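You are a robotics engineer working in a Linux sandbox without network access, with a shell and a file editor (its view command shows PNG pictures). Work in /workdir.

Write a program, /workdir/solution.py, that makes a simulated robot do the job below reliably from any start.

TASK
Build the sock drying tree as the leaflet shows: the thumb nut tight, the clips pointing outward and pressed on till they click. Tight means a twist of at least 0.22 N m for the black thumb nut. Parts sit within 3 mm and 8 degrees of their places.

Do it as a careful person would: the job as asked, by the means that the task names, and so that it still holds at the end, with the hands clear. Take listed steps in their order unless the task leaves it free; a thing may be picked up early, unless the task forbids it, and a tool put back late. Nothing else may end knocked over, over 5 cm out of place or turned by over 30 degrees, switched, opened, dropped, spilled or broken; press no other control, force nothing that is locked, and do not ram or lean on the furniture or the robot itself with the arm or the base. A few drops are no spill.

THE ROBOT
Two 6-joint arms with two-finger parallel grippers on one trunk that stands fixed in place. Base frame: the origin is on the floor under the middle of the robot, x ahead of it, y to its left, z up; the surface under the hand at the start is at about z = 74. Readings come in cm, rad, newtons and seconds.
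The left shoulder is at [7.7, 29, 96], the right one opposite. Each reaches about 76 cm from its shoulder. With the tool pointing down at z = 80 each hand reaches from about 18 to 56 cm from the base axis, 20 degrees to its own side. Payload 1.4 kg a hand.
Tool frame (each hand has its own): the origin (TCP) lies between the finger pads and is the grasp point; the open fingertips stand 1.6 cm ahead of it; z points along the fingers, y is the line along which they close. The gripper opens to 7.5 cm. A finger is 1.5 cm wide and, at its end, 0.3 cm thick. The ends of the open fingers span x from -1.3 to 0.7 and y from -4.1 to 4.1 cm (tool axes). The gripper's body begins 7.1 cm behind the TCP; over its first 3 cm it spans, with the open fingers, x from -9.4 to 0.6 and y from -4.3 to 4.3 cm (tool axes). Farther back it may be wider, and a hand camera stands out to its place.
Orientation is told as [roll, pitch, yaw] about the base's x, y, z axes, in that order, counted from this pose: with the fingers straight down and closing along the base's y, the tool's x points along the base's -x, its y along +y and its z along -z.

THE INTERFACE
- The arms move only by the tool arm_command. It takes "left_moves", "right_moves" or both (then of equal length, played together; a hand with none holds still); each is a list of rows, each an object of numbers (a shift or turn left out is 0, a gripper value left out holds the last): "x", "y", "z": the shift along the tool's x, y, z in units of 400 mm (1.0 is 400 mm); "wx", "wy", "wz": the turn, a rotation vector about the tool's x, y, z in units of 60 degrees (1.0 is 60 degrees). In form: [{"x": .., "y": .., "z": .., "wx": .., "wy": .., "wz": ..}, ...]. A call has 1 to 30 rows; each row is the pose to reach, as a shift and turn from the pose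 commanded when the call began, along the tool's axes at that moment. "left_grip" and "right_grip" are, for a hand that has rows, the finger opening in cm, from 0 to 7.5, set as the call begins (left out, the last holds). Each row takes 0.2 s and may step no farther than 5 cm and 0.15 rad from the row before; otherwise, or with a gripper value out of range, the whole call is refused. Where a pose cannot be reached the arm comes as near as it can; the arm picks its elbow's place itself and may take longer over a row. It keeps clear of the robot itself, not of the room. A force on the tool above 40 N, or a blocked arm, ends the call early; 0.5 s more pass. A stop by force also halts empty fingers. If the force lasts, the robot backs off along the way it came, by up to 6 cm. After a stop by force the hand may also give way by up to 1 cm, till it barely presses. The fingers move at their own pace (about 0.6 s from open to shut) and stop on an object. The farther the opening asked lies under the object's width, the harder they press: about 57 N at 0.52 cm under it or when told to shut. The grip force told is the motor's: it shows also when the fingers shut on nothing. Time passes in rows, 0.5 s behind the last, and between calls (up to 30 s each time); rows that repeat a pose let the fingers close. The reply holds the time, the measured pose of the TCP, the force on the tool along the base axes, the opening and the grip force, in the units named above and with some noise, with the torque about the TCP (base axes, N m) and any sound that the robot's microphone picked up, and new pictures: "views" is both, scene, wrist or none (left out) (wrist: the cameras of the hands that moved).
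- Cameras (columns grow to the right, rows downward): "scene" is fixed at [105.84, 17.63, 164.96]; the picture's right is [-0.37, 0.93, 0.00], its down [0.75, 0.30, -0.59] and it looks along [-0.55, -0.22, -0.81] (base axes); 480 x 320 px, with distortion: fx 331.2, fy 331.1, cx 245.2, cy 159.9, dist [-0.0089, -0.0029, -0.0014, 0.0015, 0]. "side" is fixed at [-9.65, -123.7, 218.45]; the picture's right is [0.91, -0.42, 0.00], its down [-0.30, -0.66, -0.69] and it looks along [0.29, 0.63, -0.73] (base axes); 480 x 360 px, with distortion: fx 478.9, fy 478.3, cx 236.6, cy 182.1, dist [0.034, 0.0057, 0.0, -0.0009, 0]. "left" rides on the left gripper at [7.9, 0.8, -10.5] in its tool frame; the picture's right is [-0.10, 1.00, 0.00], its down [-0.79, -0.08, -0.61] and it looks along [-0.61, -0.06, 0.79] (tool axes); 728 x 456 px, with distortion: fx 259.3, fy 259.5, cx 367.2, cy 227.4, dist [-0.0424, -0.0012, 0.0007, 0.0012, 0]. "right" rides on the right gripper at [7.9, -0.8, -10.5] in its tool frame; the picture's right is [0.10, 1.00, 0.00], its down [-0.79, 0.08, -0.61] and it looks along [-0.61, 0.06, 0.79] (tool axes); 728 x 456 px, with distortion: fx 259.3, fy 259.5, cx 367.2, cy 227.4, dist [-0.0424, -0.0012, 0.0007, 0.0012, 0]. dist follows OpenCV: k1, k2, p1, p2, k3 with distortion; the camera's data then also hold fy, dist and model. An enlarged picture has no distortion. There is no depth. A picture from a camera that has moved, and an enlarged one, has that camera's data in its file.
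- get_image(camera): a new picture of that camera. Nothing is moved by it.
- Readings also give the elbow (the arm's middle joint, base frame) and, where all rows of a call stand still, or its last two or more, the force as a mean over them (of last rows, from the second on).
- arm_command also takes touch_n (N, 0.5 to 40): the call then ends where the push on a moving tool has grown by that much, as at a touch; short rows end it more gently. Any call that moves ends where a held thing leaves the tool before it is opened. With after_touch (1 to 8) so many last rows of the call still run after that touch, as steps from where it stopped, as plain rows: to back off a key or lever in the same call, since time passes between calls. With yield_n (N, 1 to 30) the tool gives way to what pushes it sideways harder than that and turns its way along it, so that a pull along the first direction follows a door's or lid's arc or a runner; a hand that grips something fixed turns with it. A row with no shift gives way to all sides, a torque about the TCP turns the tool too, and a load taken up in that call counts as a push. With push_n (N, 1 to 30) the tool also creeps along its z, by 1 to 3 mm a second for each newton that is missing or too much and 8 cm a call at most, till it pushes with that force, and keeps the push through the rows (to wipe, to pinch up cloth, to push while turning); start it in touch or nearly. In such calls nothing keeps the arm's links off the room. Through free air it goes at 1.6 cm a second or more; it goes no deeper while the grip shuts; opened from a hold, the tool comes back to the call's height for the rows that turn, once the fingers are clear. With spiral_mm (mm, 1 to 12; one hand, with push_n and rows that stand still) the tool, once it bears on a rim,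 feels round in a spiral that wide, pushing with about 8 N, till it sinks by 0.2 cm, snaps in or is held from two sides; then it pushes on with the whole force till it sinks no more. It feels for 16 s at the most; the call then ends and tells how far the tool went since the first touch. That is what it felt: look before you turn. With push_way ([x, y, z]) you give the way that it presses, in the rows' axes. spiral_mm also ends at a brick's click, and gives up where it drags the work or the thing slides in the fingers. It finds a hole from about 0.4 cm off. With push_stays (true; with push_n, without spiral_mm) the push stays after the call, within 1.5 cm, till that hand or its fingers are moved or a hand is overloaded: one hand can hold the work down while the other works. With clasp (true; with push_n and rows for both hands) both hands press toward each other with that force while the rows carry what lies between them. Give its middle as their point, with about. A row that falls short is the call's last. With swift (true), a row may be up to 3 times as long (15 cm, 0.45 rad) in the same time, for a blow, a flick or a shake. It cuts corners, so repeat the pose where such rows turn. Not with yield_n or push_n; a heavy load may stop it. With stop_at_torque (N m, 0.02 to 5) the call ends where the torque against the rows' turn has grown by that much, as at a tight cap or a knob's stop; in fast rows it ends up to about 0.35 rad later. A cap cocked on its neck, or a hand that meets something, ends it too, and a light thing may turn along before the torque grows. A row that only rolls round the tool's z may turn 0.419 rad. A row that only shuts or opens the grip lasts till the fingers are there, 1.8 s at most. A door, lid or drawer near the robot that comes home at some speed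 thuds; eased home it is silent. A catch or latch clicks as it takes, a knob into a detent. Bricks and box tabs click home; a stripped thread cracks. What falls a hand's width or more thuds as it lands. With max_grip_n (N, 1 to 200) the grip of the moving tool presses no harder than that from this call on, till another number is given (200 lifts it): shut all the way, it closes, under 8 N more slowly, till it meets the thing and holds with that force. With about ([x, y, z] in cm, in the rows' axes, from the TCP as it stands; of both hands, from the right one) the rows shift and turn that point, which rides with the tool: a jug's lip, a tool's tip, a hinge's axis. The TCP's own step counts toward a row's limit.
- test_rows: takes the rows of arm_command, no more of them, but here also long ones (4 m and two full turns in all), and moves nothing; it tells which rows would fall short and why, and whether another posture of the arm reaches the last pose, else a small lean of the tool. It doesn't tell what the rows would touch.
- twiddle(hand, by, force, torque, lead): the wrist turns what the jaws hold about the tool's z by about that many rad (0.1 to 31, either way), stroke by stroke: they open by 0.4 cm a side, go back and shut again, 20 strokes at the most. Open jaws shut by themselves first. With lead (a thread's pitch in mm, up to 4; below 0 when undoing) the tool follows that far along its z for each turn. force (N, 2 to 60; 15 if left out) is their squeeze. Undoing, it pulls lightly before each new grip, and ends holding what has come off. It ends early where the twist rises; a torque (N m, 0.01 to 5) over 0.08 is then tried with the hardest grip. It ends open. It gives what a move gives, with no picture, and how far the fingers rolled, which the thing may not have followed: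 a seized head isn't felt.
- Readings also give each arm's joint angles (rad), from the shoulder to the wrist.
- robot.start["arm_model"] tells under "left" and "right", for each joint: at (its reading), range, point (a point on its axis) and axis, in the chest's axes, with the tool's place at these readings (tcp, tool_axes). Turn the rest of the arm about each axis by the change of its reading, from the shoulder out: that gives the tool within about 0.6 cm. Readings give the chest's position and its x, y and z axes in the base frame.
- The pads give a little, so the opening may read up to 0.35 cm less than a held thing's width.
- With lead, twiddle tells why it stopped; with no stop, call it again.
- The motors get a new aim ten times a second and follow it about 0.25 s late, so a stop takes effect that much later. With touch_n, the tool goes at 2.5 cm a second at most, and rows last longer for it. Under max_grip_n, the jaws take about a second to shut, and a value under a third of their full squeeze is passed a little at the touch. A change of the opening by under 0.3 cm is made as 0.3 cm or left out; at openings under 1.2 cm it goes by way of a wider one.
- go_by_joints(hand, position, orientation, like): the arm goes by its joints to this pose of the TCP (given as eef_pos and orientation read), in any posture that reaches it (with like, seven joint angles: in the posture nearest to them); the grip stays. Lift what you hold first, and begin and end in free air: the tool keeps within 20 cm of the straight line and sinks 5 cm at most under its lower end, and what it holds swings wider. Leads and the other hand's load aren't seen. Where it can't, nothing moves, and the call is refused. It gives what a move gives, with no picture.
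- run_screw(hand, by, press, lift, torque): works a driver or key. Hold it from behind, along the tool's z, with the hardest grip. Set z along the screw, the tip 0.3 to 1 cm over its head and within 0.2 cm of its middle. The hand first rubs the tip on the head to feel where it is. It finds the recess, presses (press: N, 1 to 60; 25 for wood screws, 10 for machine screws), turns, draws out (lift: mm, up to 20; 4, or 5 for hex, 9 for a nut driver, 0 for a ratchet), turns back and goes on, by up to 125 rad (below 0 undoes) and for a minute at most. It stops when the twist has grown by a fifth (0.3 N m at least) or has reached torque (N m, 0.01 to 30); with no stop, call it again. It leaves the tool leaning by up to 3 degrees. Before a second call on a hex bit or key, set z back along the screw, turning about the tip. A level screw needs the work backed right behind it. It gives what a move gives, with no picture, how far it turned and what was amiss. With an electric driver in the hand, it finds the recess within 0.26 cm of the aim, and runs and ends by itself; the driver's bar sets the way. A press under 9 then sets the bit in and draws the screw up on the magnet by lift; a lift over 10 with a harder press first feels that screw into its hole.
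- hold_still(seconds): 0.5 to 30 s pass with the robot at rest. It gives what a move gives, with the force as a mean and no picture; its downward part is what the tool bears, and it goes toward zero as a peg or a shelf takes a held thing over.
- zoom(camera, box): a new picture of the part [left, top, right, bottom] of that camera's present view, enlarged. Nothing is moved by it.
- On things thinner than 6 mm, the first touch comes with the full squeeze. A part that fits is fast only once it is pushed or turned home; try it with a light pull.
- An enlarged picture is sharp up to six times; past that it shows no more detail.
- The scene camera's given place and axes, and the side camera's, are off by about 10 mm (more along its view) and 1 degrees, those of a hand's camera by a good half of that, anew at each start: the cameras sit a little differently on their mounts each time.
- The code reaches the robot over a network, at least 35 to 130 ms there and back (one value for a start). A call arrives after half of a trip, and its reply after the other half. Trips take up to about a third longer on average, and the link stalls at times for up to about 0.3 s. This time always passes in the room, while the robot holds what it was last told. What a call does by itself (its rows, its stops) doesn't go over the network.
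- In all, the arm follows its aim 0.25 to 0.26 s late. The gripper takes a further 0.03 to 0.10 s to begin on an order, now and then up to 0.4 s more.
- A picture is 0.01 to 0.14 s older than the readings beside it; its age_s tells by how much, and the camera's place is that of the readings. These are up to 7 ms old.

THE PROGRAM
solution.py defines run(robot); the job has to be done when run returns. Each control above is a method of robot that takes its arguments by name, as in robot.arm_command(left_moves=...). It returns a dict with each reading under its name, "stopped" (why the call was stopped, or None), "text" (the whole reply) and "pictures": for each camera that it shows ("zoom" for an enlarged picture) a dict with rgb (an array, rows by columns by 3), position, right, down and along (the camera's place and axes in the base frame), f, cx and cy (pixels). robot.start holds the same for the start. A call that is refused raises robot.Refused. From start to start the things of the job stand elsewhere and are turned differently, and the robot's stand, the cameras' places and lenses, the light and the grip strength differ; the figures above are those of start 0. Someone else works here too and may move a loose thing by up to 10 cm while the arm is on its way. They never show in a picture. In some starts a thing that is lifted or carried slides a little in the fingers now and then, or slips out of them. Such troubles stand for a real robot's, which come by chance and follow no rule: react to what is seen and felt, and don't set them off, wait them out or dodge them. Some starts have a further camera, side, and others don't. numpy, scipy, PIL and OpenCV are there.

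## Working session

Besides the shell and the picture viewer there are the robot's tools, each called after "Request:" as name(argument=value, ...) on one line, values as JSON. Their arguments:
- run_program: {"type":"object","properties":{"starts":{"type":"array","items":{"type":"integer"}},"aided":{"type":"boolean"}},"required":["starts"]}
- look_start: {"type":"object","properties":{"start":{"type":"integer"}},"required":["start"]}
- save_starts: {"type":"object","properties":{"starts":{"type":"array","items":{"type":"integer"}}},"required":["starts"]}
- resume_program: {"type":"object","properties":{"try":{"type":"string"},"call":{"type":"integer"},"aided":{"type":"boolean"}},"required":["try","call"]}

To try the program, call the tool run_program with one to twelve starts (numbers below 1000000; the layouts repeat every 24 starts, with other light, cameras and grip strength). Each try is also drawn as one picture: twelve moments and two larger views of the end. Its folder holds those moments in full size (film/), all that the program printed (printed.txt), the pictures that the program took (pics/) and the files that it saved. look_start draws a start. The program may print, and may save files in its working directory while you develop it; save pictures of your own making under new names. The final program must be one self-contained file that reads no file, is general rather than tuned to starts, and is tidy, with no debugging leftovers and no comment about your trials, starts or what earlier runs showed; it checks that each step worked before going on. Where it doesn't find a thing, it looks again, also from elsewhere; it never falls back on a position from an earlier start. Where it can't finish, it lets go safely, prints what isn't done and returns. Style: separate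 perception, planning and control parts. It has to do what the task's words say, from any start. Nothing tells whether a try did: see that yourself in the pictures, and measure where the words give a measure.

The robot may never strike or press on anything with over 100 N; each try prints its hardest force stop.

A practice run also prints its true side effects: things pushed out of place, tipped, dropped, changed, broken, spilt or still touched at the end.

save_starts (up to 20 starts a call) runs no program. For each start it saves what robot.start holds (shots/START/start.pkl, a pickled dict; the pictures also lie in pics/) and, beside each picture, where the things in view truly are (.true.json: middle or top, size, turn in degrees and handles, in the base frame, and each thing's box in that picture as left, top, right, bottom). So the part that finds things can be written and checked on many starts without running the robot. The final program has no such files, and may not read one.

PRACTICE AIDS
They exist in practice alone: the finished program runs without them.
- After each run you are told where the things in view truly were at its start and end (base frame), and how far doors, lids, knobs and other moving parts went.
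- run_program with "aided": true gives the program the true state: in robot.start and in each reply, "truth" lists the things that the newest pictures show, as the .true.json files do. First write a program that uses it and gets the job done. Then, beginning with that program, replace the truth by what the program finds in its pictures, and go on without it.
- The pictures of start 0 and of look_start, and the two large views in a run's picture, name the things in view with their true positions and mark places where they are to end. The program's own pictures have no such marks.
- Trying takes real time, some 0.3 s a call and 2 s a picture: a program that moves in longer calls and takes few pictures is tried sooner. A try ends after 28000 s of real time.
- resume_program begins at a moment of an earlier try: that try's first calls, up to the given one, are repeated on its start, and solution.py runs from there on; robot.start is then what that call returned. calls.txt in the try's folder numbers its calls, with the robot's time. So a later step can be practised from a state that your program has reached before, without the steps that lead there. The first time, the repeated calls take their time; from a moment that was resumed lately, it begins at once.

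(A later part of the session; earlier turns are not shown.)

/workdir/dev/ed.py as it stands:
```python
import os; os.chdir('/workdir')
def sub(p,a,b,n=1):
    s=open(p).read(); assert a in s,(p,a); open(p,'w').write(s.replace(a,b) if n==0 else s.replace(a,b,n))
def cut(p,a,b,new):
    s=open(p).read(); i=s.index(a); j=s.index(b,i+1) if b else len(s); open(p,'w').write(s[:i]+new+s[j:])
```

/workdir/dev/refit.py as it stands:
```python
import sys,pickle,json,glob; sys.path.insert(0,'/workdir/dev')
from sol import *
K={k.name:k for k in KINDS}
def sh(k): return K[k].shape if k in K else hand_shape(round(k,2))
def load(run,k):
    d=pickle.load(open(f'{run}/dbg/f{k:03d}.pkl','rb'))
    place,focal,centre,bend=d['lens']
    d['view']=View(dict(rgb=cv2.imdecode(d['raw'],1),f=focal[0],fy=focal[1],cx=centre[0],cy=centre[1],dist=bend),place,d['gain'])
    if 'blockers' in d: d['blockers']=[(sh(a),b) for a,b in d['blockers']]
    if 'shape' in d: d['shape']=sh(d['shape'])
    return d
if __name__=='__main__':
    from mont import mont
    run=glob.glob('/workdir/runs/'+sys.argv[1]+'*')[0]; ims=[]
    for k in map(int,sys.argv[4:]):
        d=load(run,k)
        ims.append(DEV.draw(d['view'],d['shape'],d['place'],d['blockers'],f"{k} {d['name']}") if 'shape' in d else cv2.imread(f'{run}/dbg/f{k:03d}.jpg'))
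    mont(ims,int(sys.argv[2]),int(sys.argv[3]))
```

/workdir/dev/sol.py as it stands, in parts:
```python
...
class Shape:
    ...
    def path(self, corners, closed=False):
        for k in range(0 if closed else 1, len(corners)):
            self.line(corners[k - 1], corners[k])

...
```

```bash
cd /workdir && awk '/## hexagon/{f=1} f' runs/024_start1/dbg/log.txt | grep -v " move \| ease \|settle" | head -48 | cut -c1-190
```

```text
 201 ## hexagon 58 [25.9 17.6 12.1 13.6 14.4 10.9  9.8 11.1 12.  15.5 17.1 16.6 13.8 17.  21.5 13.8 15.6 15.5 18.2 26. ]
 201 ## grasp hub left [34.31 30.93 74.4 ] cost 1.289 pitch 15.0 skew 0.0
 204 glance 119 ['arm', 'arm', 'clip', 'clip']
 205 fit 120 hub OK seen 136.2 out 0.97 det 0.95 col 1.00 at [34.38 30.85 73.95] yaw 34.1 tilt 0.0 d [ 0.74 -0.82 -0.55] [-0.08 -0.04 -0.11]
 208 ## gripped 1.86 of 2.0
 210 fit 121 held hub OK seen 114.0 out 0.96 det 0.96 col 0.98 at [34.23 30.9  77.7 ] yaw 34.1 tilt 0.3 d [ 0.7  -0.09 -0.57] [-0.1  -0.06 -0.26]
 210 ## mount hub left [35.21 -2.41 86.01] -2.0 strain 0.245
 212 fit 122 stand OK seen 17.0 out 0.83 det 0.59 col 1.00 at [35.25 -2.53 74.06] yaw 58.0 tilt 0.1 d [ 0.66 -1.38  0.58] [-0.17 -0.09 -0.01]
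 213 fit 123 held hub OK seen 114.0 out 0.96 det 0.94 col 1.00 at [33.24 -0.26 94.47] yaw -1.8 tilt 0.4 d [ 0.54 -0.54 -0.68] [-0.03 -0.02 -0.22]
 218 fit 124 stand OK seen 11.8 out 0.96 det 0.97 col 1.00 at [35.41 -2.5  74.22] yaw 58.1 tilt 0.2 d [ 2.22 -0.94  2.09] [-0.23 -0.3   0.05]
 219 fit 125 held hub OK seen 114.6 out 0.96 det 0.93 col 1.00 at [35.11 -2.39 92.38] yaw -2.3 tilt 0.7 d [ 0.53 -0.54 -0.79] [-0.05 -0.05 -0.54]
 219 ## offset [-0.13  0.04  6.37] [ 0.3   0.45 -0.29] True
 221 fit 126 stand OK seen 12.2 out 0.98 det 0.95 col 1.00 at [35.21 -2.47 74.07] yaw 58.0 tilt 0.1 d [ 0.14 -0.56  0.65] [-0.12 -0.02  0.02]
 222 fit 127 held hub OK seen 114.3 out 0.96 det 0.94 col 1.00 at [35.28 -2.45 91.01] yaw -2.1 tilt 0.3 d [ 0.57 -0.57 -0.78] [-0.08 -0.07 -0.71]
 222 ## offset [ 0.05 -0.01  5.  ] [ 0.22 -0.06 -0.14] True
 227 fit 128 stand OK seen 13.4 out 0.89 det 0.88 col 1.00 at [35.24 -2.52 74.1 ] yaw 58.0 tilt 0.1 d [ 0.42 -1.07  0.87] [-0.18 -0.07  0.01]
 228 fit 129 held hub OK seen 113.7 out 0.96 det 0.95 col 1.00 at [35.28 -2.45 90.53] yaw -2.3 tilt 0.0 d [ 0.59 -0.59 -0.78] [-0.1  -0.1  -0.99]
 228 ## offset [ 0.04 -0.01  4.53] [-0.08 -0.14 -0.26] True
 230 fit 130 stand OK seen 13.6 out 0.91 det 0.87 col 1.00 at [35.22 -2.42 74.01] yaw 58.0 tilt 0.1 d [ 0.21 -0.03  0.02] [-0.03  0.01  0.03]
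 231 fit 131 held hub OK seen 113.7 out 0.97 det 0.94 col 1.00 at [35.32 -2.43 89.93] yaw -2.1 tilt 0.5 d [ 0.61 -0.61 -0.78] [-0.14 -0.12 -1.19]
 231 ## offset [0.08 0.01 3.93] [-0.28 -0.55 -0.1 ] True
 231 ## stuck 4.0 -0.074 [ 0.04 -0.05  0.  ]
 234 fit 132 stand OK seen 12.8 out 0.94 det 0.92 col 0.98 at [35.26 -2.54 74.11] yaw 58.0 tilt 0.1 d [ 0.47 -1.16  0.99] [-0.2  -0.08  0.01]
 235 fit 133 held hub OK seen 113.7 out 0.96 det 0.95 col 1.00 at [35.28 -2.49 90.6 ] yaw -2.0 tilt 0.2 d [ 0.62 -0.61 -0.78] [-0.16 -0.14 -1.27]
 235 ## offset [ 0.03 -0.05  4.59] [-0.    0.05 -0.01] True
 237 fit 134 stand OK seen 13.4 out 0.84 det 0.84 col 0.97 at [35.18 -2.47 74.03] yaw 58.0 tilt 0.2 d [-0.27 -0.43  0.22] [-0.08  0.04  0.01]
 238 fit 135 held hub OK seen 116.1 out 0.94 det 0.61 col 0.97 at [35.28 -2.47 89.93] yaw -0.5 tilt 0.5 d [-0.4   0.41 -0.68] [0.58 0.78 0.2 ]
 238 ## offset [ 0.04 -0.03  3.92] [0.21 0.33 1.51] True
 238 ## stuck 4.0 -0.078 [ 0.04 -0.05  0.  ]
 241 fit 136 stand OK seen 11.8 out 0.89 det 0.90 col 1.00 at [35.31 -2.45 74.09] yaw 58.1 tilt 0.0 d [ 1.04 -0.26  0.83] [-0.1  -0.11  0.05]
 242 fit 137 held hub OK seen 115.5 out 0.94 det 0.62 col 0.98 at [35.23 -2.52 90.57] yaw -2.3 tilt 0.2 d [-0.39  0.42 -0.68] [ 0.6   0.74 -0.21]
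 242 ## offset [-0.02 -0.07  4.56] [-0.06  0.09 -0.31] True
 244 fit 138 stand OK seen 11.8 out 0.89 det 0.90 col 1.00 at [35.23 -2.49 74.04] yaw 58.0 tilt 0.1 d [ 0.15 -0.59  0.3 ] [-0.11  0.    0.02]
 245 fit 139 held hub OK seen 116.1 out 0.94 det 0.62 col 0.98 at [35.25 -2.55 89.92] yaw -1.7 tilt 0.4 d [-0.38  0.43 -0.69] [0.6  0.75 0.24]
 245 ## offset [-0.01 -0.1   3.91] [-0.4  -0.26  0.31] True
 245 ## stuck 4.0 -0.091 [ 0.06 -0.17  0.  ]
 250 fit 140 stand OK seen 12.2 out 0.88 det 0.89 col 0.98 at [35.27 -2.52 74.12] yaw 58.0 tilt 0.1 d [ 0.48 -0.77  1.07] [-0.16 -0.07  0.02]
 251 fit 141 held hub OK seen 118.2 out 0.97 det 0.61 col 1.00 at [35.3  -2.61 90.07] yaw -1.8 tilt 0.2 d [-0.5   0.66 -3.88] [0.43 0.38 0.51]
 251 ## offset [ 0.04 -0.15  4.06] [-0.08 -0.36  0.23] True
 253 fit 142 stand OK seen 11.0 out 0.94 det 0.95 col 1.00 at [35.28 -2.44 74.02] yaw 58.1 tilt 0.1 d [0.6  0.02 0.13] [-0.04 -0.03  0.05]
 254 fit 143 held hub OK seen 118.2 out 0.97 det 0.63 col 1.00 at [35.29 -2.59 89.93] yaw -2.0 tilt 0.4 d [-0.5   0.65 -3.87] [0.45 0.39 0.54]
 254 ## offset [ 0.02 -0.13  3.92] [-0.39 -0.27  0.02] True
 254 ## stuck 4.0 -0.083 [0.11 0.02 0.  ]
 257 fit 144 stand OK seen 11.2 out 0.94 det 0.95 col 1.00 at [35.29 -2.48 74.07] yaw 58.0 tilt 0.1 d [ 0.65 -0.33  0.57] [-0.09 -0.06  0.04]
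 258 fit 145 held hub OK seen 118.2 out 0.97 det 0.63 col 1.00 at [35.31 -2.54 90.45] yaw -2.1 tilt 0.4 d [-0.54  0.66 -3.87] [0.45 0.39 0.45]
 258 ## offset [ 0.03 -0.06  4.44] [-0.17  0.19 -0.12] True
 260 fit 146 stand OK seen 12.4 out 0.91 det 0.92 col 1.00 at [35.29 -2.43 74.04] yaw 58.1 tilt 0.1 d [0.53 0.24 0.25] [-0.02 -0.03  0.05]
 261 fit 147 held hub OK seen 117.9 out 0.97 det 0.62 col 1.00 at [35.34 -2.51 89.95] yaw -2.3 tilt 0.6 d [-0.48  0.64 -3.86] [0.42 0.38 0.32]
```

```bash
cd /workdir && cat > dev/ev.py <<'EOF'
#!/usr/bin/env python3
# compact event line per run: usage ev.py RUNPREFIX
import sys,glob,re
for d in sorted(glob.glob('/workdir/runs/'+sys.argv[1]+'*'),key=lambda s:(s.split('_')[0],int(s.split('start')[1]))):
    out=[]
    for l in open(d+'/dbg/log.txt'):
        w=l.split()
        if len(w)<3 or w[1]!='##': continue
        k=w[2]
        if k=='mount': out.append(f'\n   {w[0]} M:{w[3]}')  if False else out.append(f'| {w[0]}:{w[3]}')
        elif k=='stuck': out.append(f's{float(w[3]):.0f}')
        elif k=='put': out.append(f'[{w[4]}]')
        elif k=='TROUBLE': out.append(f'<{w[0]} '+' '.join(w[3:]).split('[')[0].replace('the ','')[:34]+'>')
        elif k=='press' and 'snap' in l: out.append('snap'+w[3])
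        elif k=='reply' and 'snap' not in l: out.append(f'!{w[0]}'+' '.join(w[3:])[:50])
    print(d.split('/')[-1],re.sub(r'(s\d+)( \1)+',lambda m:f'{m.group(1)}x{len(m.group(0).split())}',' '.join(out)))
EOF
python3 dev/ev.py 024 | cut -c1-900
```

```text
024_start1 [arm] [clip] | 156:drip | 210:hub s4x8 <283 hub doesn't go on > [hub] | 302:hub s4x8 <373 hub doesn't go on > [hub] | 391:hub s4x8 <461 hub doesn't go on > [hub] | 480:hub s4x8 <549 hub doesn't go on > [hub] | 567:hub s6 s4x8 <643 hub doesn't go on > [hub] | 662:hub s4x8 <731 hub doesn't go on > [hub] | 750:hub s4x8 <821 hub doesn't go on > [hub] | 840:hub s4x8 <912 hub doesn't go on > [hub] | 930:hub s6 s4x8 <1011 hub doesn't go on >
024_start2 <99 arm is not where it was seen > [arm] [clip] [arm] | 189:drip | 246:hub s4x3 | 313:arm | 343:arm <355 arm doesn't show in left hand > [arm] | 375:arm | 403:arm | 431:arm | 464:arm | 492:arm <520 clamp collar doesn't show in right> [clamp] <538 clamp collar doesn't show in right> [clamp] <555 clamp collar doesn't show in right> [clamp] <575 clamp collar doesn't show in right> [clamp] <592 clamp collar doesn't show in right> [clamp] <610 clamp collar doesn't show in right> [clamp] <627 clamp collar doesn't show in right>
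024_start3 [clip] <106 clip is not where it was seen > [arm] <134 clip doesn't show in left hand > [clip] | 169:drip | 224:hub s4x8 <302 hub doesn't go on > [hub] | 321:hub <323 stand is not where it was seen > [hub] | 341:hub s4 <375 right hand found no free way > <376 right hand found no free way > <377 right hand found no free way > <378 right hand found no free way > <379 right hand found no free way >
024_start4 <117 no stand is to be seen > <149 no stand is to be seen > <180 no stand is to be seen > <212 no stand is to be seen > <246 no stand is to be seen > <278 no stand is to be seen > <312 no stand is to be seen > <344 no stand is to be seen > <375 no stand is to be seen >
024_start5 [hub] [arm] | 155:drip | 209:hub s6 s4x8 <293 hub doesn't go on > [hub] | 311:hub s4x8 <384 hub doesn't go on > [hub] | 401:hub s6 s4x6 | 497:arm | 526:arm | 555:arm [arm] | 605:arm [arm] | 658:arm <670 arm doesn't show in right hand > [arm] | 689:arm <703 arm doesn't show in right hand > [arm] | 720:arm <732 arm doesn't show in right hand > [arm] | 749:arm <763 arm doesn't show in right hand > [arm] | 783:arm <797 arm doesn't show in right hand > [arm] | 815:arm <827 arm doesn't show in right hand > [arm] | 845:arm <856 arm doesn't show in right hand >
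024_start7 [arm] [clip] [clip] !150None ['heard: thud'] [clip] | 194:drip | 246:hub s6x2 s4x8 <348 hub doesn't go on > [hub] | 371:hub s6 s4x8 <456 hub doesn't go on > [hub] | 476:hub s4x8 <561 hub doesn't go on > [hub] | 583:hub s4x8 <656 hub doesn't go on > [hub] | 678:hub s4x8 <754 hub doesn't go on > [hub] | 774:hub s4x8 <851 hub doesn't go on > [hub] | 871:hub s4x8 <950 hub doesn't go on > [hub] | 970:hub s4x8 <1048 hub doesn't go on > [hub] | 1068:hub s4x8 <1144 hub doesn't go on >
024_start9 [arm] [arm] [arm] [arm] | 185:drip | 237:hub s4 | 286:arm | 320:arm | 347:arm | 378:arm | 405:arm | 434:arm | 461:clamp | 497:thumb <738 clip is not where it was seen > | 750:clip snap12 | 788:clip snap18 <820 clip is not where it was seen > <823 clip is not where it was seen > | 835:clip snap16 | 872:clip snap12 [clip] !931None ["right hand out of reach, approached as far  !932None ["right hand out of reach, approached as far  !933None ["right hand out of reach, approached as far  !935None ["right hand out of reach, approached as far  <937 fingers did not close well on clip> <949 fingers did not close well on clip> | 961:clip !966None ["right hand out of reach, approached as far  !967None ["right hand out of reach, approached as far  !968None ["right hand out of reach, approached as far  !969None ["right hand out of reach, approached as far  !970None ["right hand out of reach
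024_start10 [clamp] [arm] [arm] [arm] [arm] | 210:drip | 263:hub s4 | 309:arm | 336:arm | 364:arm | 391:arm | 417:arm | 448:arm | 477:clamp <498 clamp collar doesn't show in right> [clamp] | 515:clamp | 549:thumb | 793:clip snap16 <826 clip is not where it was seen > | 837:clip snap20 | 876:clip snap18 | 914:clip snap14 | 952:clip s1 <988 clip doesn't go all way down > [clip] | 1007:clip <1045 clip did not click > [clip] | 1064:clip snap16 [clip] | 1118:clip <1152 clip did not click > [clip] | 1170:clip <1201 clip did not click > [clip] | 1218:clip <1250 clip did not click > [clip] | 1270:clip <1300 clip did not click > [clip] | 1318:clip <1348 clip did not click >
024_start11 <99 clip is not where it was seen > [arm] [arm] [clip] [clip] | 200:drip | 257:hub s4 | 306:arm | 333:arm | 361:arm | 389:arm | 420:arm [arm] | 468:arm | 500:clamp | 539:thumb | 793:clip snap16 | 827:clip snap14 | 862:clip snap18 | 898:clip snap18 | 933:clip snap14 [clip] | 987:clip snap16
024_start12 [arm] [arm] [clip] [arm] [clip] [arm] | 234:drip | 286:hub <322 hub doesn't go all way down > [hub] | 341:hub s4x8 <421 hub doesn't go on > [hub] | 440:hub s4x8 <515 hub doesn't go on > [hub] | 533:hub s4x8 <608 hub doesn't go on > [hub] | 627:hub s4x8 <704 hub doesn't go on > [hub] | 722:hub s4x8 <798 hub doesn't go on > [hub] | 816:hub s4x8 <890 hub doesn't go on > [hub] | 909:hub s4x8 <982 hub doesn't go on > [hub] | 1000:hub s4x8 <1069 hub doesn't go on >
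024_start20 [clip] [arm] <176 fingers did not close well on drip> <186 fingers did not close well on drip> | 195:drip <239 drip collar doesn't go all way dow> [drip] | 259:drip <299 drip collar doesn't go all way dow> [drip] | 320:drip <362 drip collar doesn't go all way dow> [drip] | 381:drip <422 drip collar doesn't go all way dow> [drip] | 441:drip <527 fingers did not close well on hub > <532 hub is not where it was seen > <569 no hub is to be seen >
024_start22 <129 no stand is to be seen > <166 no stand is to be seen > <200 no stand is to be seen > <236 no stand is to be seen > <273 no stand is to be seen > <310 no stand is to be seen > <346 no stand is to be seen > <381 no stand is to be seen > <416 no stand is to be seen >
```

```bash
cd /workdir && python3 dev/refit.py 024_start1/ 2 728 130 131 134 135 2>/dev/null || python3 - <<'EOF'
import sys; sys.path.insert(0,'/workdir/dev')
from ed import *
sub('dev/refit.py',"run=glob.glob('/workdir/runs/'+sys.argv[1]+'*')[0]","run=sorted(glob.glob('/workdir/runs/'+sys.argv[1]+'*'),key=len)[0]")
EOF
python3 - <<'EOF'
import sys; sys.path.insert(0,'/workdir/dev')
from ed import *
s=open('dev/refit.py').read()
if 'key=len' not in s: sub('dev/refit.py',"run=glob.glob('/workdir/runs/'+sys.argv[1]+'*')[0]","run=sorted(glob.glob('/workdir/runs/'+sys.argv[1]+'*'),key=len)[0]")
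EOF
python3 dev/refit.py 024_start1 2 728 130 131 134 135; cat dev/mont.py
```

```text
#!/usr/bin/env python3
# usage: mont.py cols width files...
import sys, cv2, numpy as np, os
def mont(files, cols, w, out='/workdir/v.png'):
    ims=[]
    for f in files:
        im=cv2.imread(f) if isinstance(f,str) else f
        im=cv2.resize(im,(w,int(im.shape[0]*w/im.shape[1])),interpolation=cv2.INTER_AREA if w<im.shape[1] else cv2.INTER_CUBIC)
        if isinstance(f,str): cv2.putText(im,os.path.basename(f)[:-4],(3,14),0,0.5,(0,255,255),1)
        ims.append(im)
    h=max(i.shape[0] for i in ims); rows=-(-len(ims)//cols)
    M=np.zeros((rows*h,cols*w,3),np.uint8)
    for k,i in enumerate(ims): M[k//cols*h:k//cols*h+i.shape[0],k%cols*w:k%cols*w+w]=i
    cv2.imwrite(out,M)
if __name__=='__main__': mont(sys.argv[3:],int(sys.argv[1]),int(sys.argv[2]))
```

View /workdir/v.png

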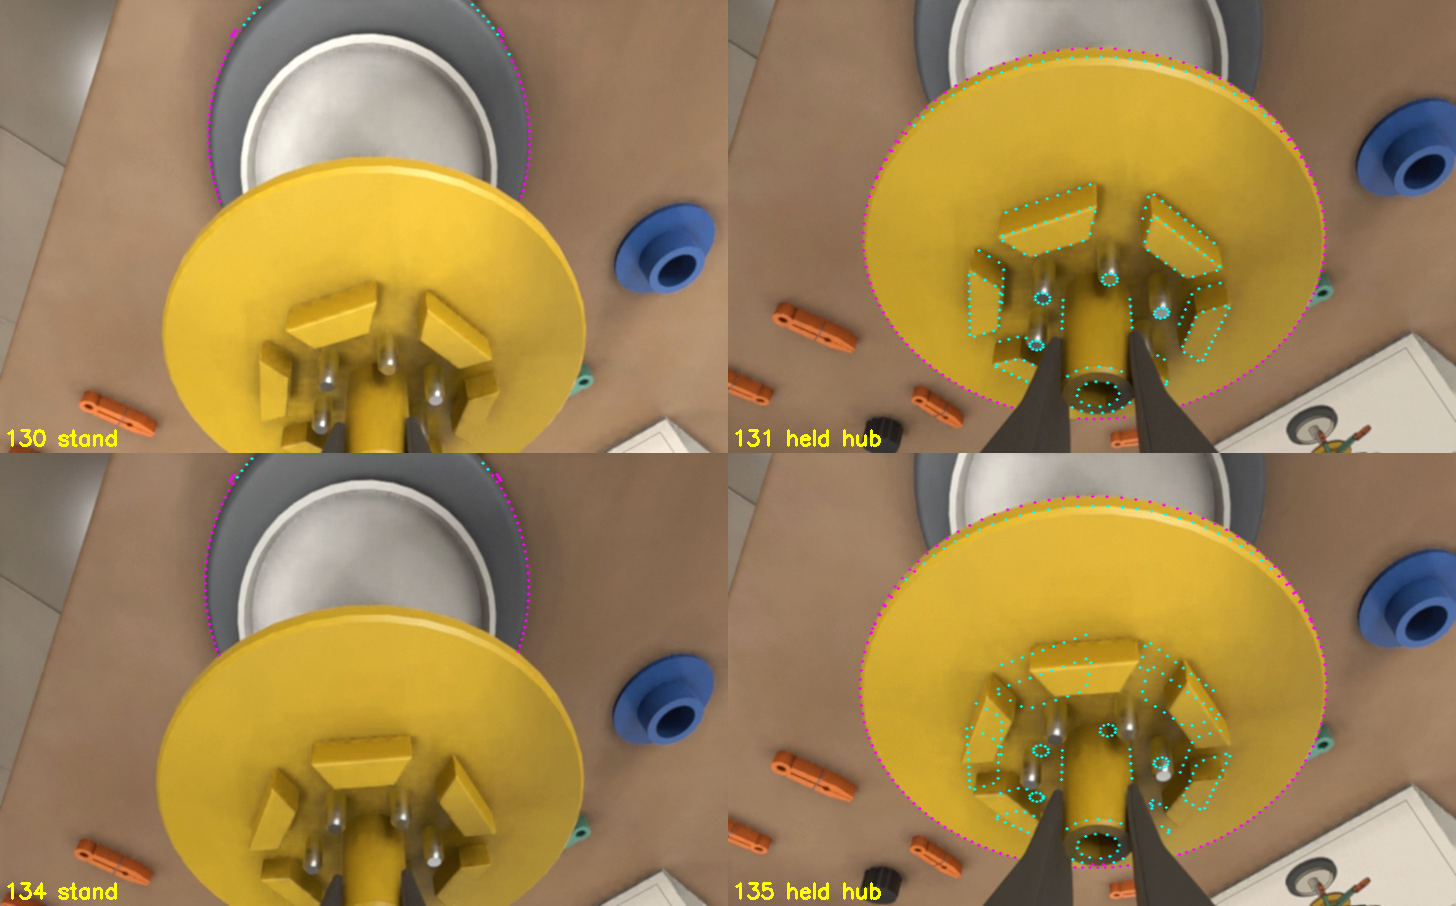

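```bash
cd /workdir && for s in 1 7 12 5 2; do echo "== $s"; awk '/## hexagon/{f=1} f' runs/024_start$s/dbg/log.txt | grep -E "held hub|gripped|stuck|grasp|ease|TROUBLE|offset" | awk '/held hub/{printf "d%s ", $12} /gripped/{printf "\nG%s ",$4} / ease /{printf "w%s ",$NF} /stuck/{printf "S| "} /grasp/{printf "[%s]",$4}' | head -4 | cut -c1-700; echo; done
```

```text
== 1
[hub]w4.21 
G1.86 d0.96 d0.94 w1.86 w1.83 d0.93 w1.83 d0.94 w1.83 w1.83 w1.83 d0.95 w1.83 d0.94 S| w1.83 d0.95 w1.71 d0.61 S| w1.71 d0.62 w1.71 d0.62 S| w1.71 w1.71 w1.68 d0.61 w1.68 d0.63 S| w1.68 d0.63 w1.68 d0.62 S| w1.68 d0.64 w1.68 d0.63 S| w1.65 w1.65 d0.27 w1.65 d0.64 S| w1.65 d0.62 w1.65 d0.66 S| d0.60 w1.65 [hub]w4.15 w4.15 
G1.71 d0.66 d0.62 w1.71 w1.71 d0.61 w1.71 d0.61 w1.71 d0.59 w1.68 d0.62 S| w1.68 w1.68 d0.61 w1.68 d0.59 S| w1.68 d0.60 w1.68 d0.62 S| w1.68 w1.68 d0.61 w1.68 d0.61 S| w1.68 d0.61 w1.68 d0.63 S| w1.68 d0.61 w1.68 d0.62 S| w1.68 d0.60 w1.68 d0.61 S| w1.68 w1.68 d0.60 w1.68 d0.61 S| d0.62 w1.68 [hub]w4.18 w4.18 
G1.71 d0.67 d0.66 w1.71 w1.71 w1.71 d0.66 w1.71 d0.66 w1.71 d0.65 w1.71 d0.66 S| w1.71 w1.71 d0.65 w1.71 d0.66 S| w1.71 d0.65 w1.71 d0.64 S| w1.71 d0.64 w1.71 d0.66 S| w1.71 d0.65 w1.71 d0.67 S| w1.71 d0.66 w1.71 d0.66 S| w1.71 d0.65 w1.71 d0.67 S| w1.71 d0.66 w1.71 d0.66 S| d0.67 w1.71 [hub]w4.21 w4.21 

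== 7
[hub]w4.17 
G1.7 d0.70 d0.68 w1.7 d0.69 w1.7 d0.69 w1.7 d0.68 S| w1.7 d0.68 w1.7 d0.66 S| w1.7 w1.7 d0.67 w1.7 d0.68 w1.7 w1.7 w1.7 w1.7 d0.66 w1.7 d0.65 S| w1.7 w1.7 w1.7 w1.7 d0.68 w1.7 d0.67 S| w1.7 w1.7 w1.7 w1.7 d0.66 w1.7 d0.69 S| w1.7 w1.7 w1.7 w1.7 d0.66 w1.7 d0.65 S| w1.7 d0.65 w1.7 d0.70 S| w1.7 w1.7 w1.7 d0.65 w1.7 d0.67 S| w1.7 w1.7 w1.7 w1.7 d0.65 w1.7 d0.66 S| w1.7 d0.65 w1.7 d0.68 S| d0.70 w1.7 [hub]w4.2 w4.2 w4.2 w4.2 
G1.68 d0.69 d0.67 w1.68 d0.69 w1.68 d0.68 S| w1.68 d0.67 w1.68 d0.67 w1.68 w1.68 w1.68 d0.68 w1.68 d0.69 S| w1.68 d0.71 w1.68 d0.66 S| w1.68 w1.68 w1.68 w1.68 d0.66 w1.68 d0.66 S| w1.68 w1.68 w1.68 w1.68 d0.69 w1.68 d0.65 S| w1.68 d0.69 w1.68 d0.68 S| w1.68 d0.67 w1.68 d0.66 S| w1.68 w1.68 w1.68 w1.68 d0.68 w1.68 d0.66 S| w1.68 d0.67 w1.68 d0.66 S| d0.71 w1.68 [hub]w4.17 w4.17 
G1.68 d0.67 d0.69 w1.68 w1.68 w1.68 w1.68 d0.68 w1.68 d0.67 w1.68 w1.68 w1.68 d0.66 w1.68 d0.66 S| w1.68 w1.68 w1.68 w1.68 d0.65 w1.68 d0.67 S| w1.68 d0.64 w1.68 d0.66 S| w1.68 w1.68 w1.68 w1.68 d0.66 w1.68 d0.68 S| w1.68 w1.68 d0.66 w1.68 d0.65 S| w1.68 w1.68 w1.68 d0.67 w1.68 d0.65 S| w1.68 w1.68 d0.67 w1.68 d0.66 S| w1.68 w1.68 w1.68 w1.68 d0.66 w1.68 d0.69 S| d0.66 w1.68 [hub]w4.17 w4.17 w4.17 w4.17 

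== 12
[hub]w4.2 
G1.86 d0.96 d0.96 w1.86 w1.86 w1.86 d0.97 w1.86 d0.97 w1.86 w1.86 w1.86 w1.86 d0.97 w1.86 d0.96 w1.72 d0.67 w1.7 d0.66 w1.7 d0.69 w1.7 d0.67 d0.69 w1.7 [hub]w4.2 w4.2 
G1.7 d0.68 d0.67 w1.7 w1.7 w1.7 w1.7 d0.69 w1.7 d0.66 w1.7 d0.70 w1.7 d0.69 S| w1.7 w1.7 d0.71 w1.7 d0.69 S| w1.7 d0.70 w1.7 d0.67 S| w1.7 w1.7 w1.7 w1.7 d0.70 w1.7 d0.68 S| w1.7 w1.7 d0.69 w1.7 d0.67 S| w1.7 d0.70 w1.7 w1.7 d0.69 w1.7 d0.69 S| w1.7 w1.7 d0.71 w1.7 d0.67 S| w1.7 d0.67 w1.7 d0.67 S| d0.66 w1.7 [hub]w4.2 w4.2 
G1.7 d0.66 d0.67 w1.7 w1.7 w1.7 d0.67 w1.7 d0.71 w1.7 w1.7 w1.7 d0.69 w1.7 d0.68 S| w1.7 d0.67 w1.7 d0.67 S| w1.7 d0.69 w1.7 d0.70 S| w1.7 w1.7 d0.67 w1.7 d0.69 S| w1.7 d0.71 w1.7 d0.67 S| w1.7 w1.7 w1.7 d0.69 w1.7 d0.68 S| w1.7 d0.69 w1.7 d0.69 S| w1.7 w1.7 d0.67 w1.7 d0.70 S| d0.68 w1.7 [hub]w4.2 w4.2 

== 5
[hub]w4.2 w4.2 w4.2 
G1.86 d0.95 d0.95 w1.86 w1.86 w1.86 d0.94 w1.86 d0.95 S| w1.86 w1.86 d0.95 w1.86 d0.93 w1.86 w1.86 w1.86 d0.93 w1.86 d0.94 S| w1.86 d0.94 w1.86 d0.94 S| w1.86 w1.86 d0.93 w1.86 d0.92 S| w1.86 w1.86 w1.86 d0.95 w1.86 d0.94 S| w1.86 d0.94 w1.83 d0.94 S| w1.83 d0.94 w1.83 d0.95 S| w1.83 w1.83 w1.83 d0.95 w1.83 d0.95 S| w1.83 d0.95 w1.83 d0.96 S| d0.93 w1.83 [hub]w4.23 w4.23 
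G1.86 d0.97 d0.94 w1.86 w1.86 d0.95 w1.86 w1.86 d0.95 w1.86 d0.94 w1.86 d0.94 w1.86 d0.94 S| w1.86 d0.95 w1.86 d0.94 S| w1.86 d0.94 w1.83 d0.94 S| w1.83 d0.94 w1.83 d0.93 S| w1.83 d0.93 w1.83 d0.95 S| w1.83 d0.94 w1.83 d0.94 S| w1.83 w1.83 d0.94 w1.83 d0.93 S| w1.83 d0.95 w1.83 d0.95 S| d0.95 w1.83 [hub]w4.23 
G1.86 d0.95 d0.94 w1.86 d0.95 w1.86 d0.94 S| w1.86 w1.86 w1.86 d0.95 w1.86 d0.93 w1.86 w1.86 d0.95 w1.86 d0.95 S| w1.86 w1.86 w1.86 d0.93 w1.86 d0.94 S| w1.83 w1.83 d0.94 w1.83 d0.95 S| w1.83 d0.94 w1.83 d0.96 S| w1.83 d0.95 w1.83 d0.95 S| w1.83 w1.83 d0.94 w1.83 d0.96 S| w1.83 w1.83 w1.83 d0.95 w1.83 d0.95 w1.83 d0.95 [arm]w2.82 w2.82 w2.82 

== 2
[hub]w4.15 w4.15 w4.15 
G1.92 d0.91 d0.69 w1.9 w1.9 w1.9 w1.9 d0.68 w1.9 d0.68 w1.9 d0.69 w1.9 d0.68 S| w1.9 w1.9 d0.67 w1.9 d0.68 S| w1.9 w1.9 d0.67 w1.9 d0.68 S| w1.9 w1.9 w1.9 d0.67 w1.9 d0.69 w1.9 d0.68 w1.89 d0.66 [arm]w2.96 
G1.1 w1.1 w1.1 w1.1 [arm]w3.09 w3.09 
G1.1 w1.1 w1.1 w1.1 w1.1 [arm]w2.99 w2.99 w2.99 w2.99 
```

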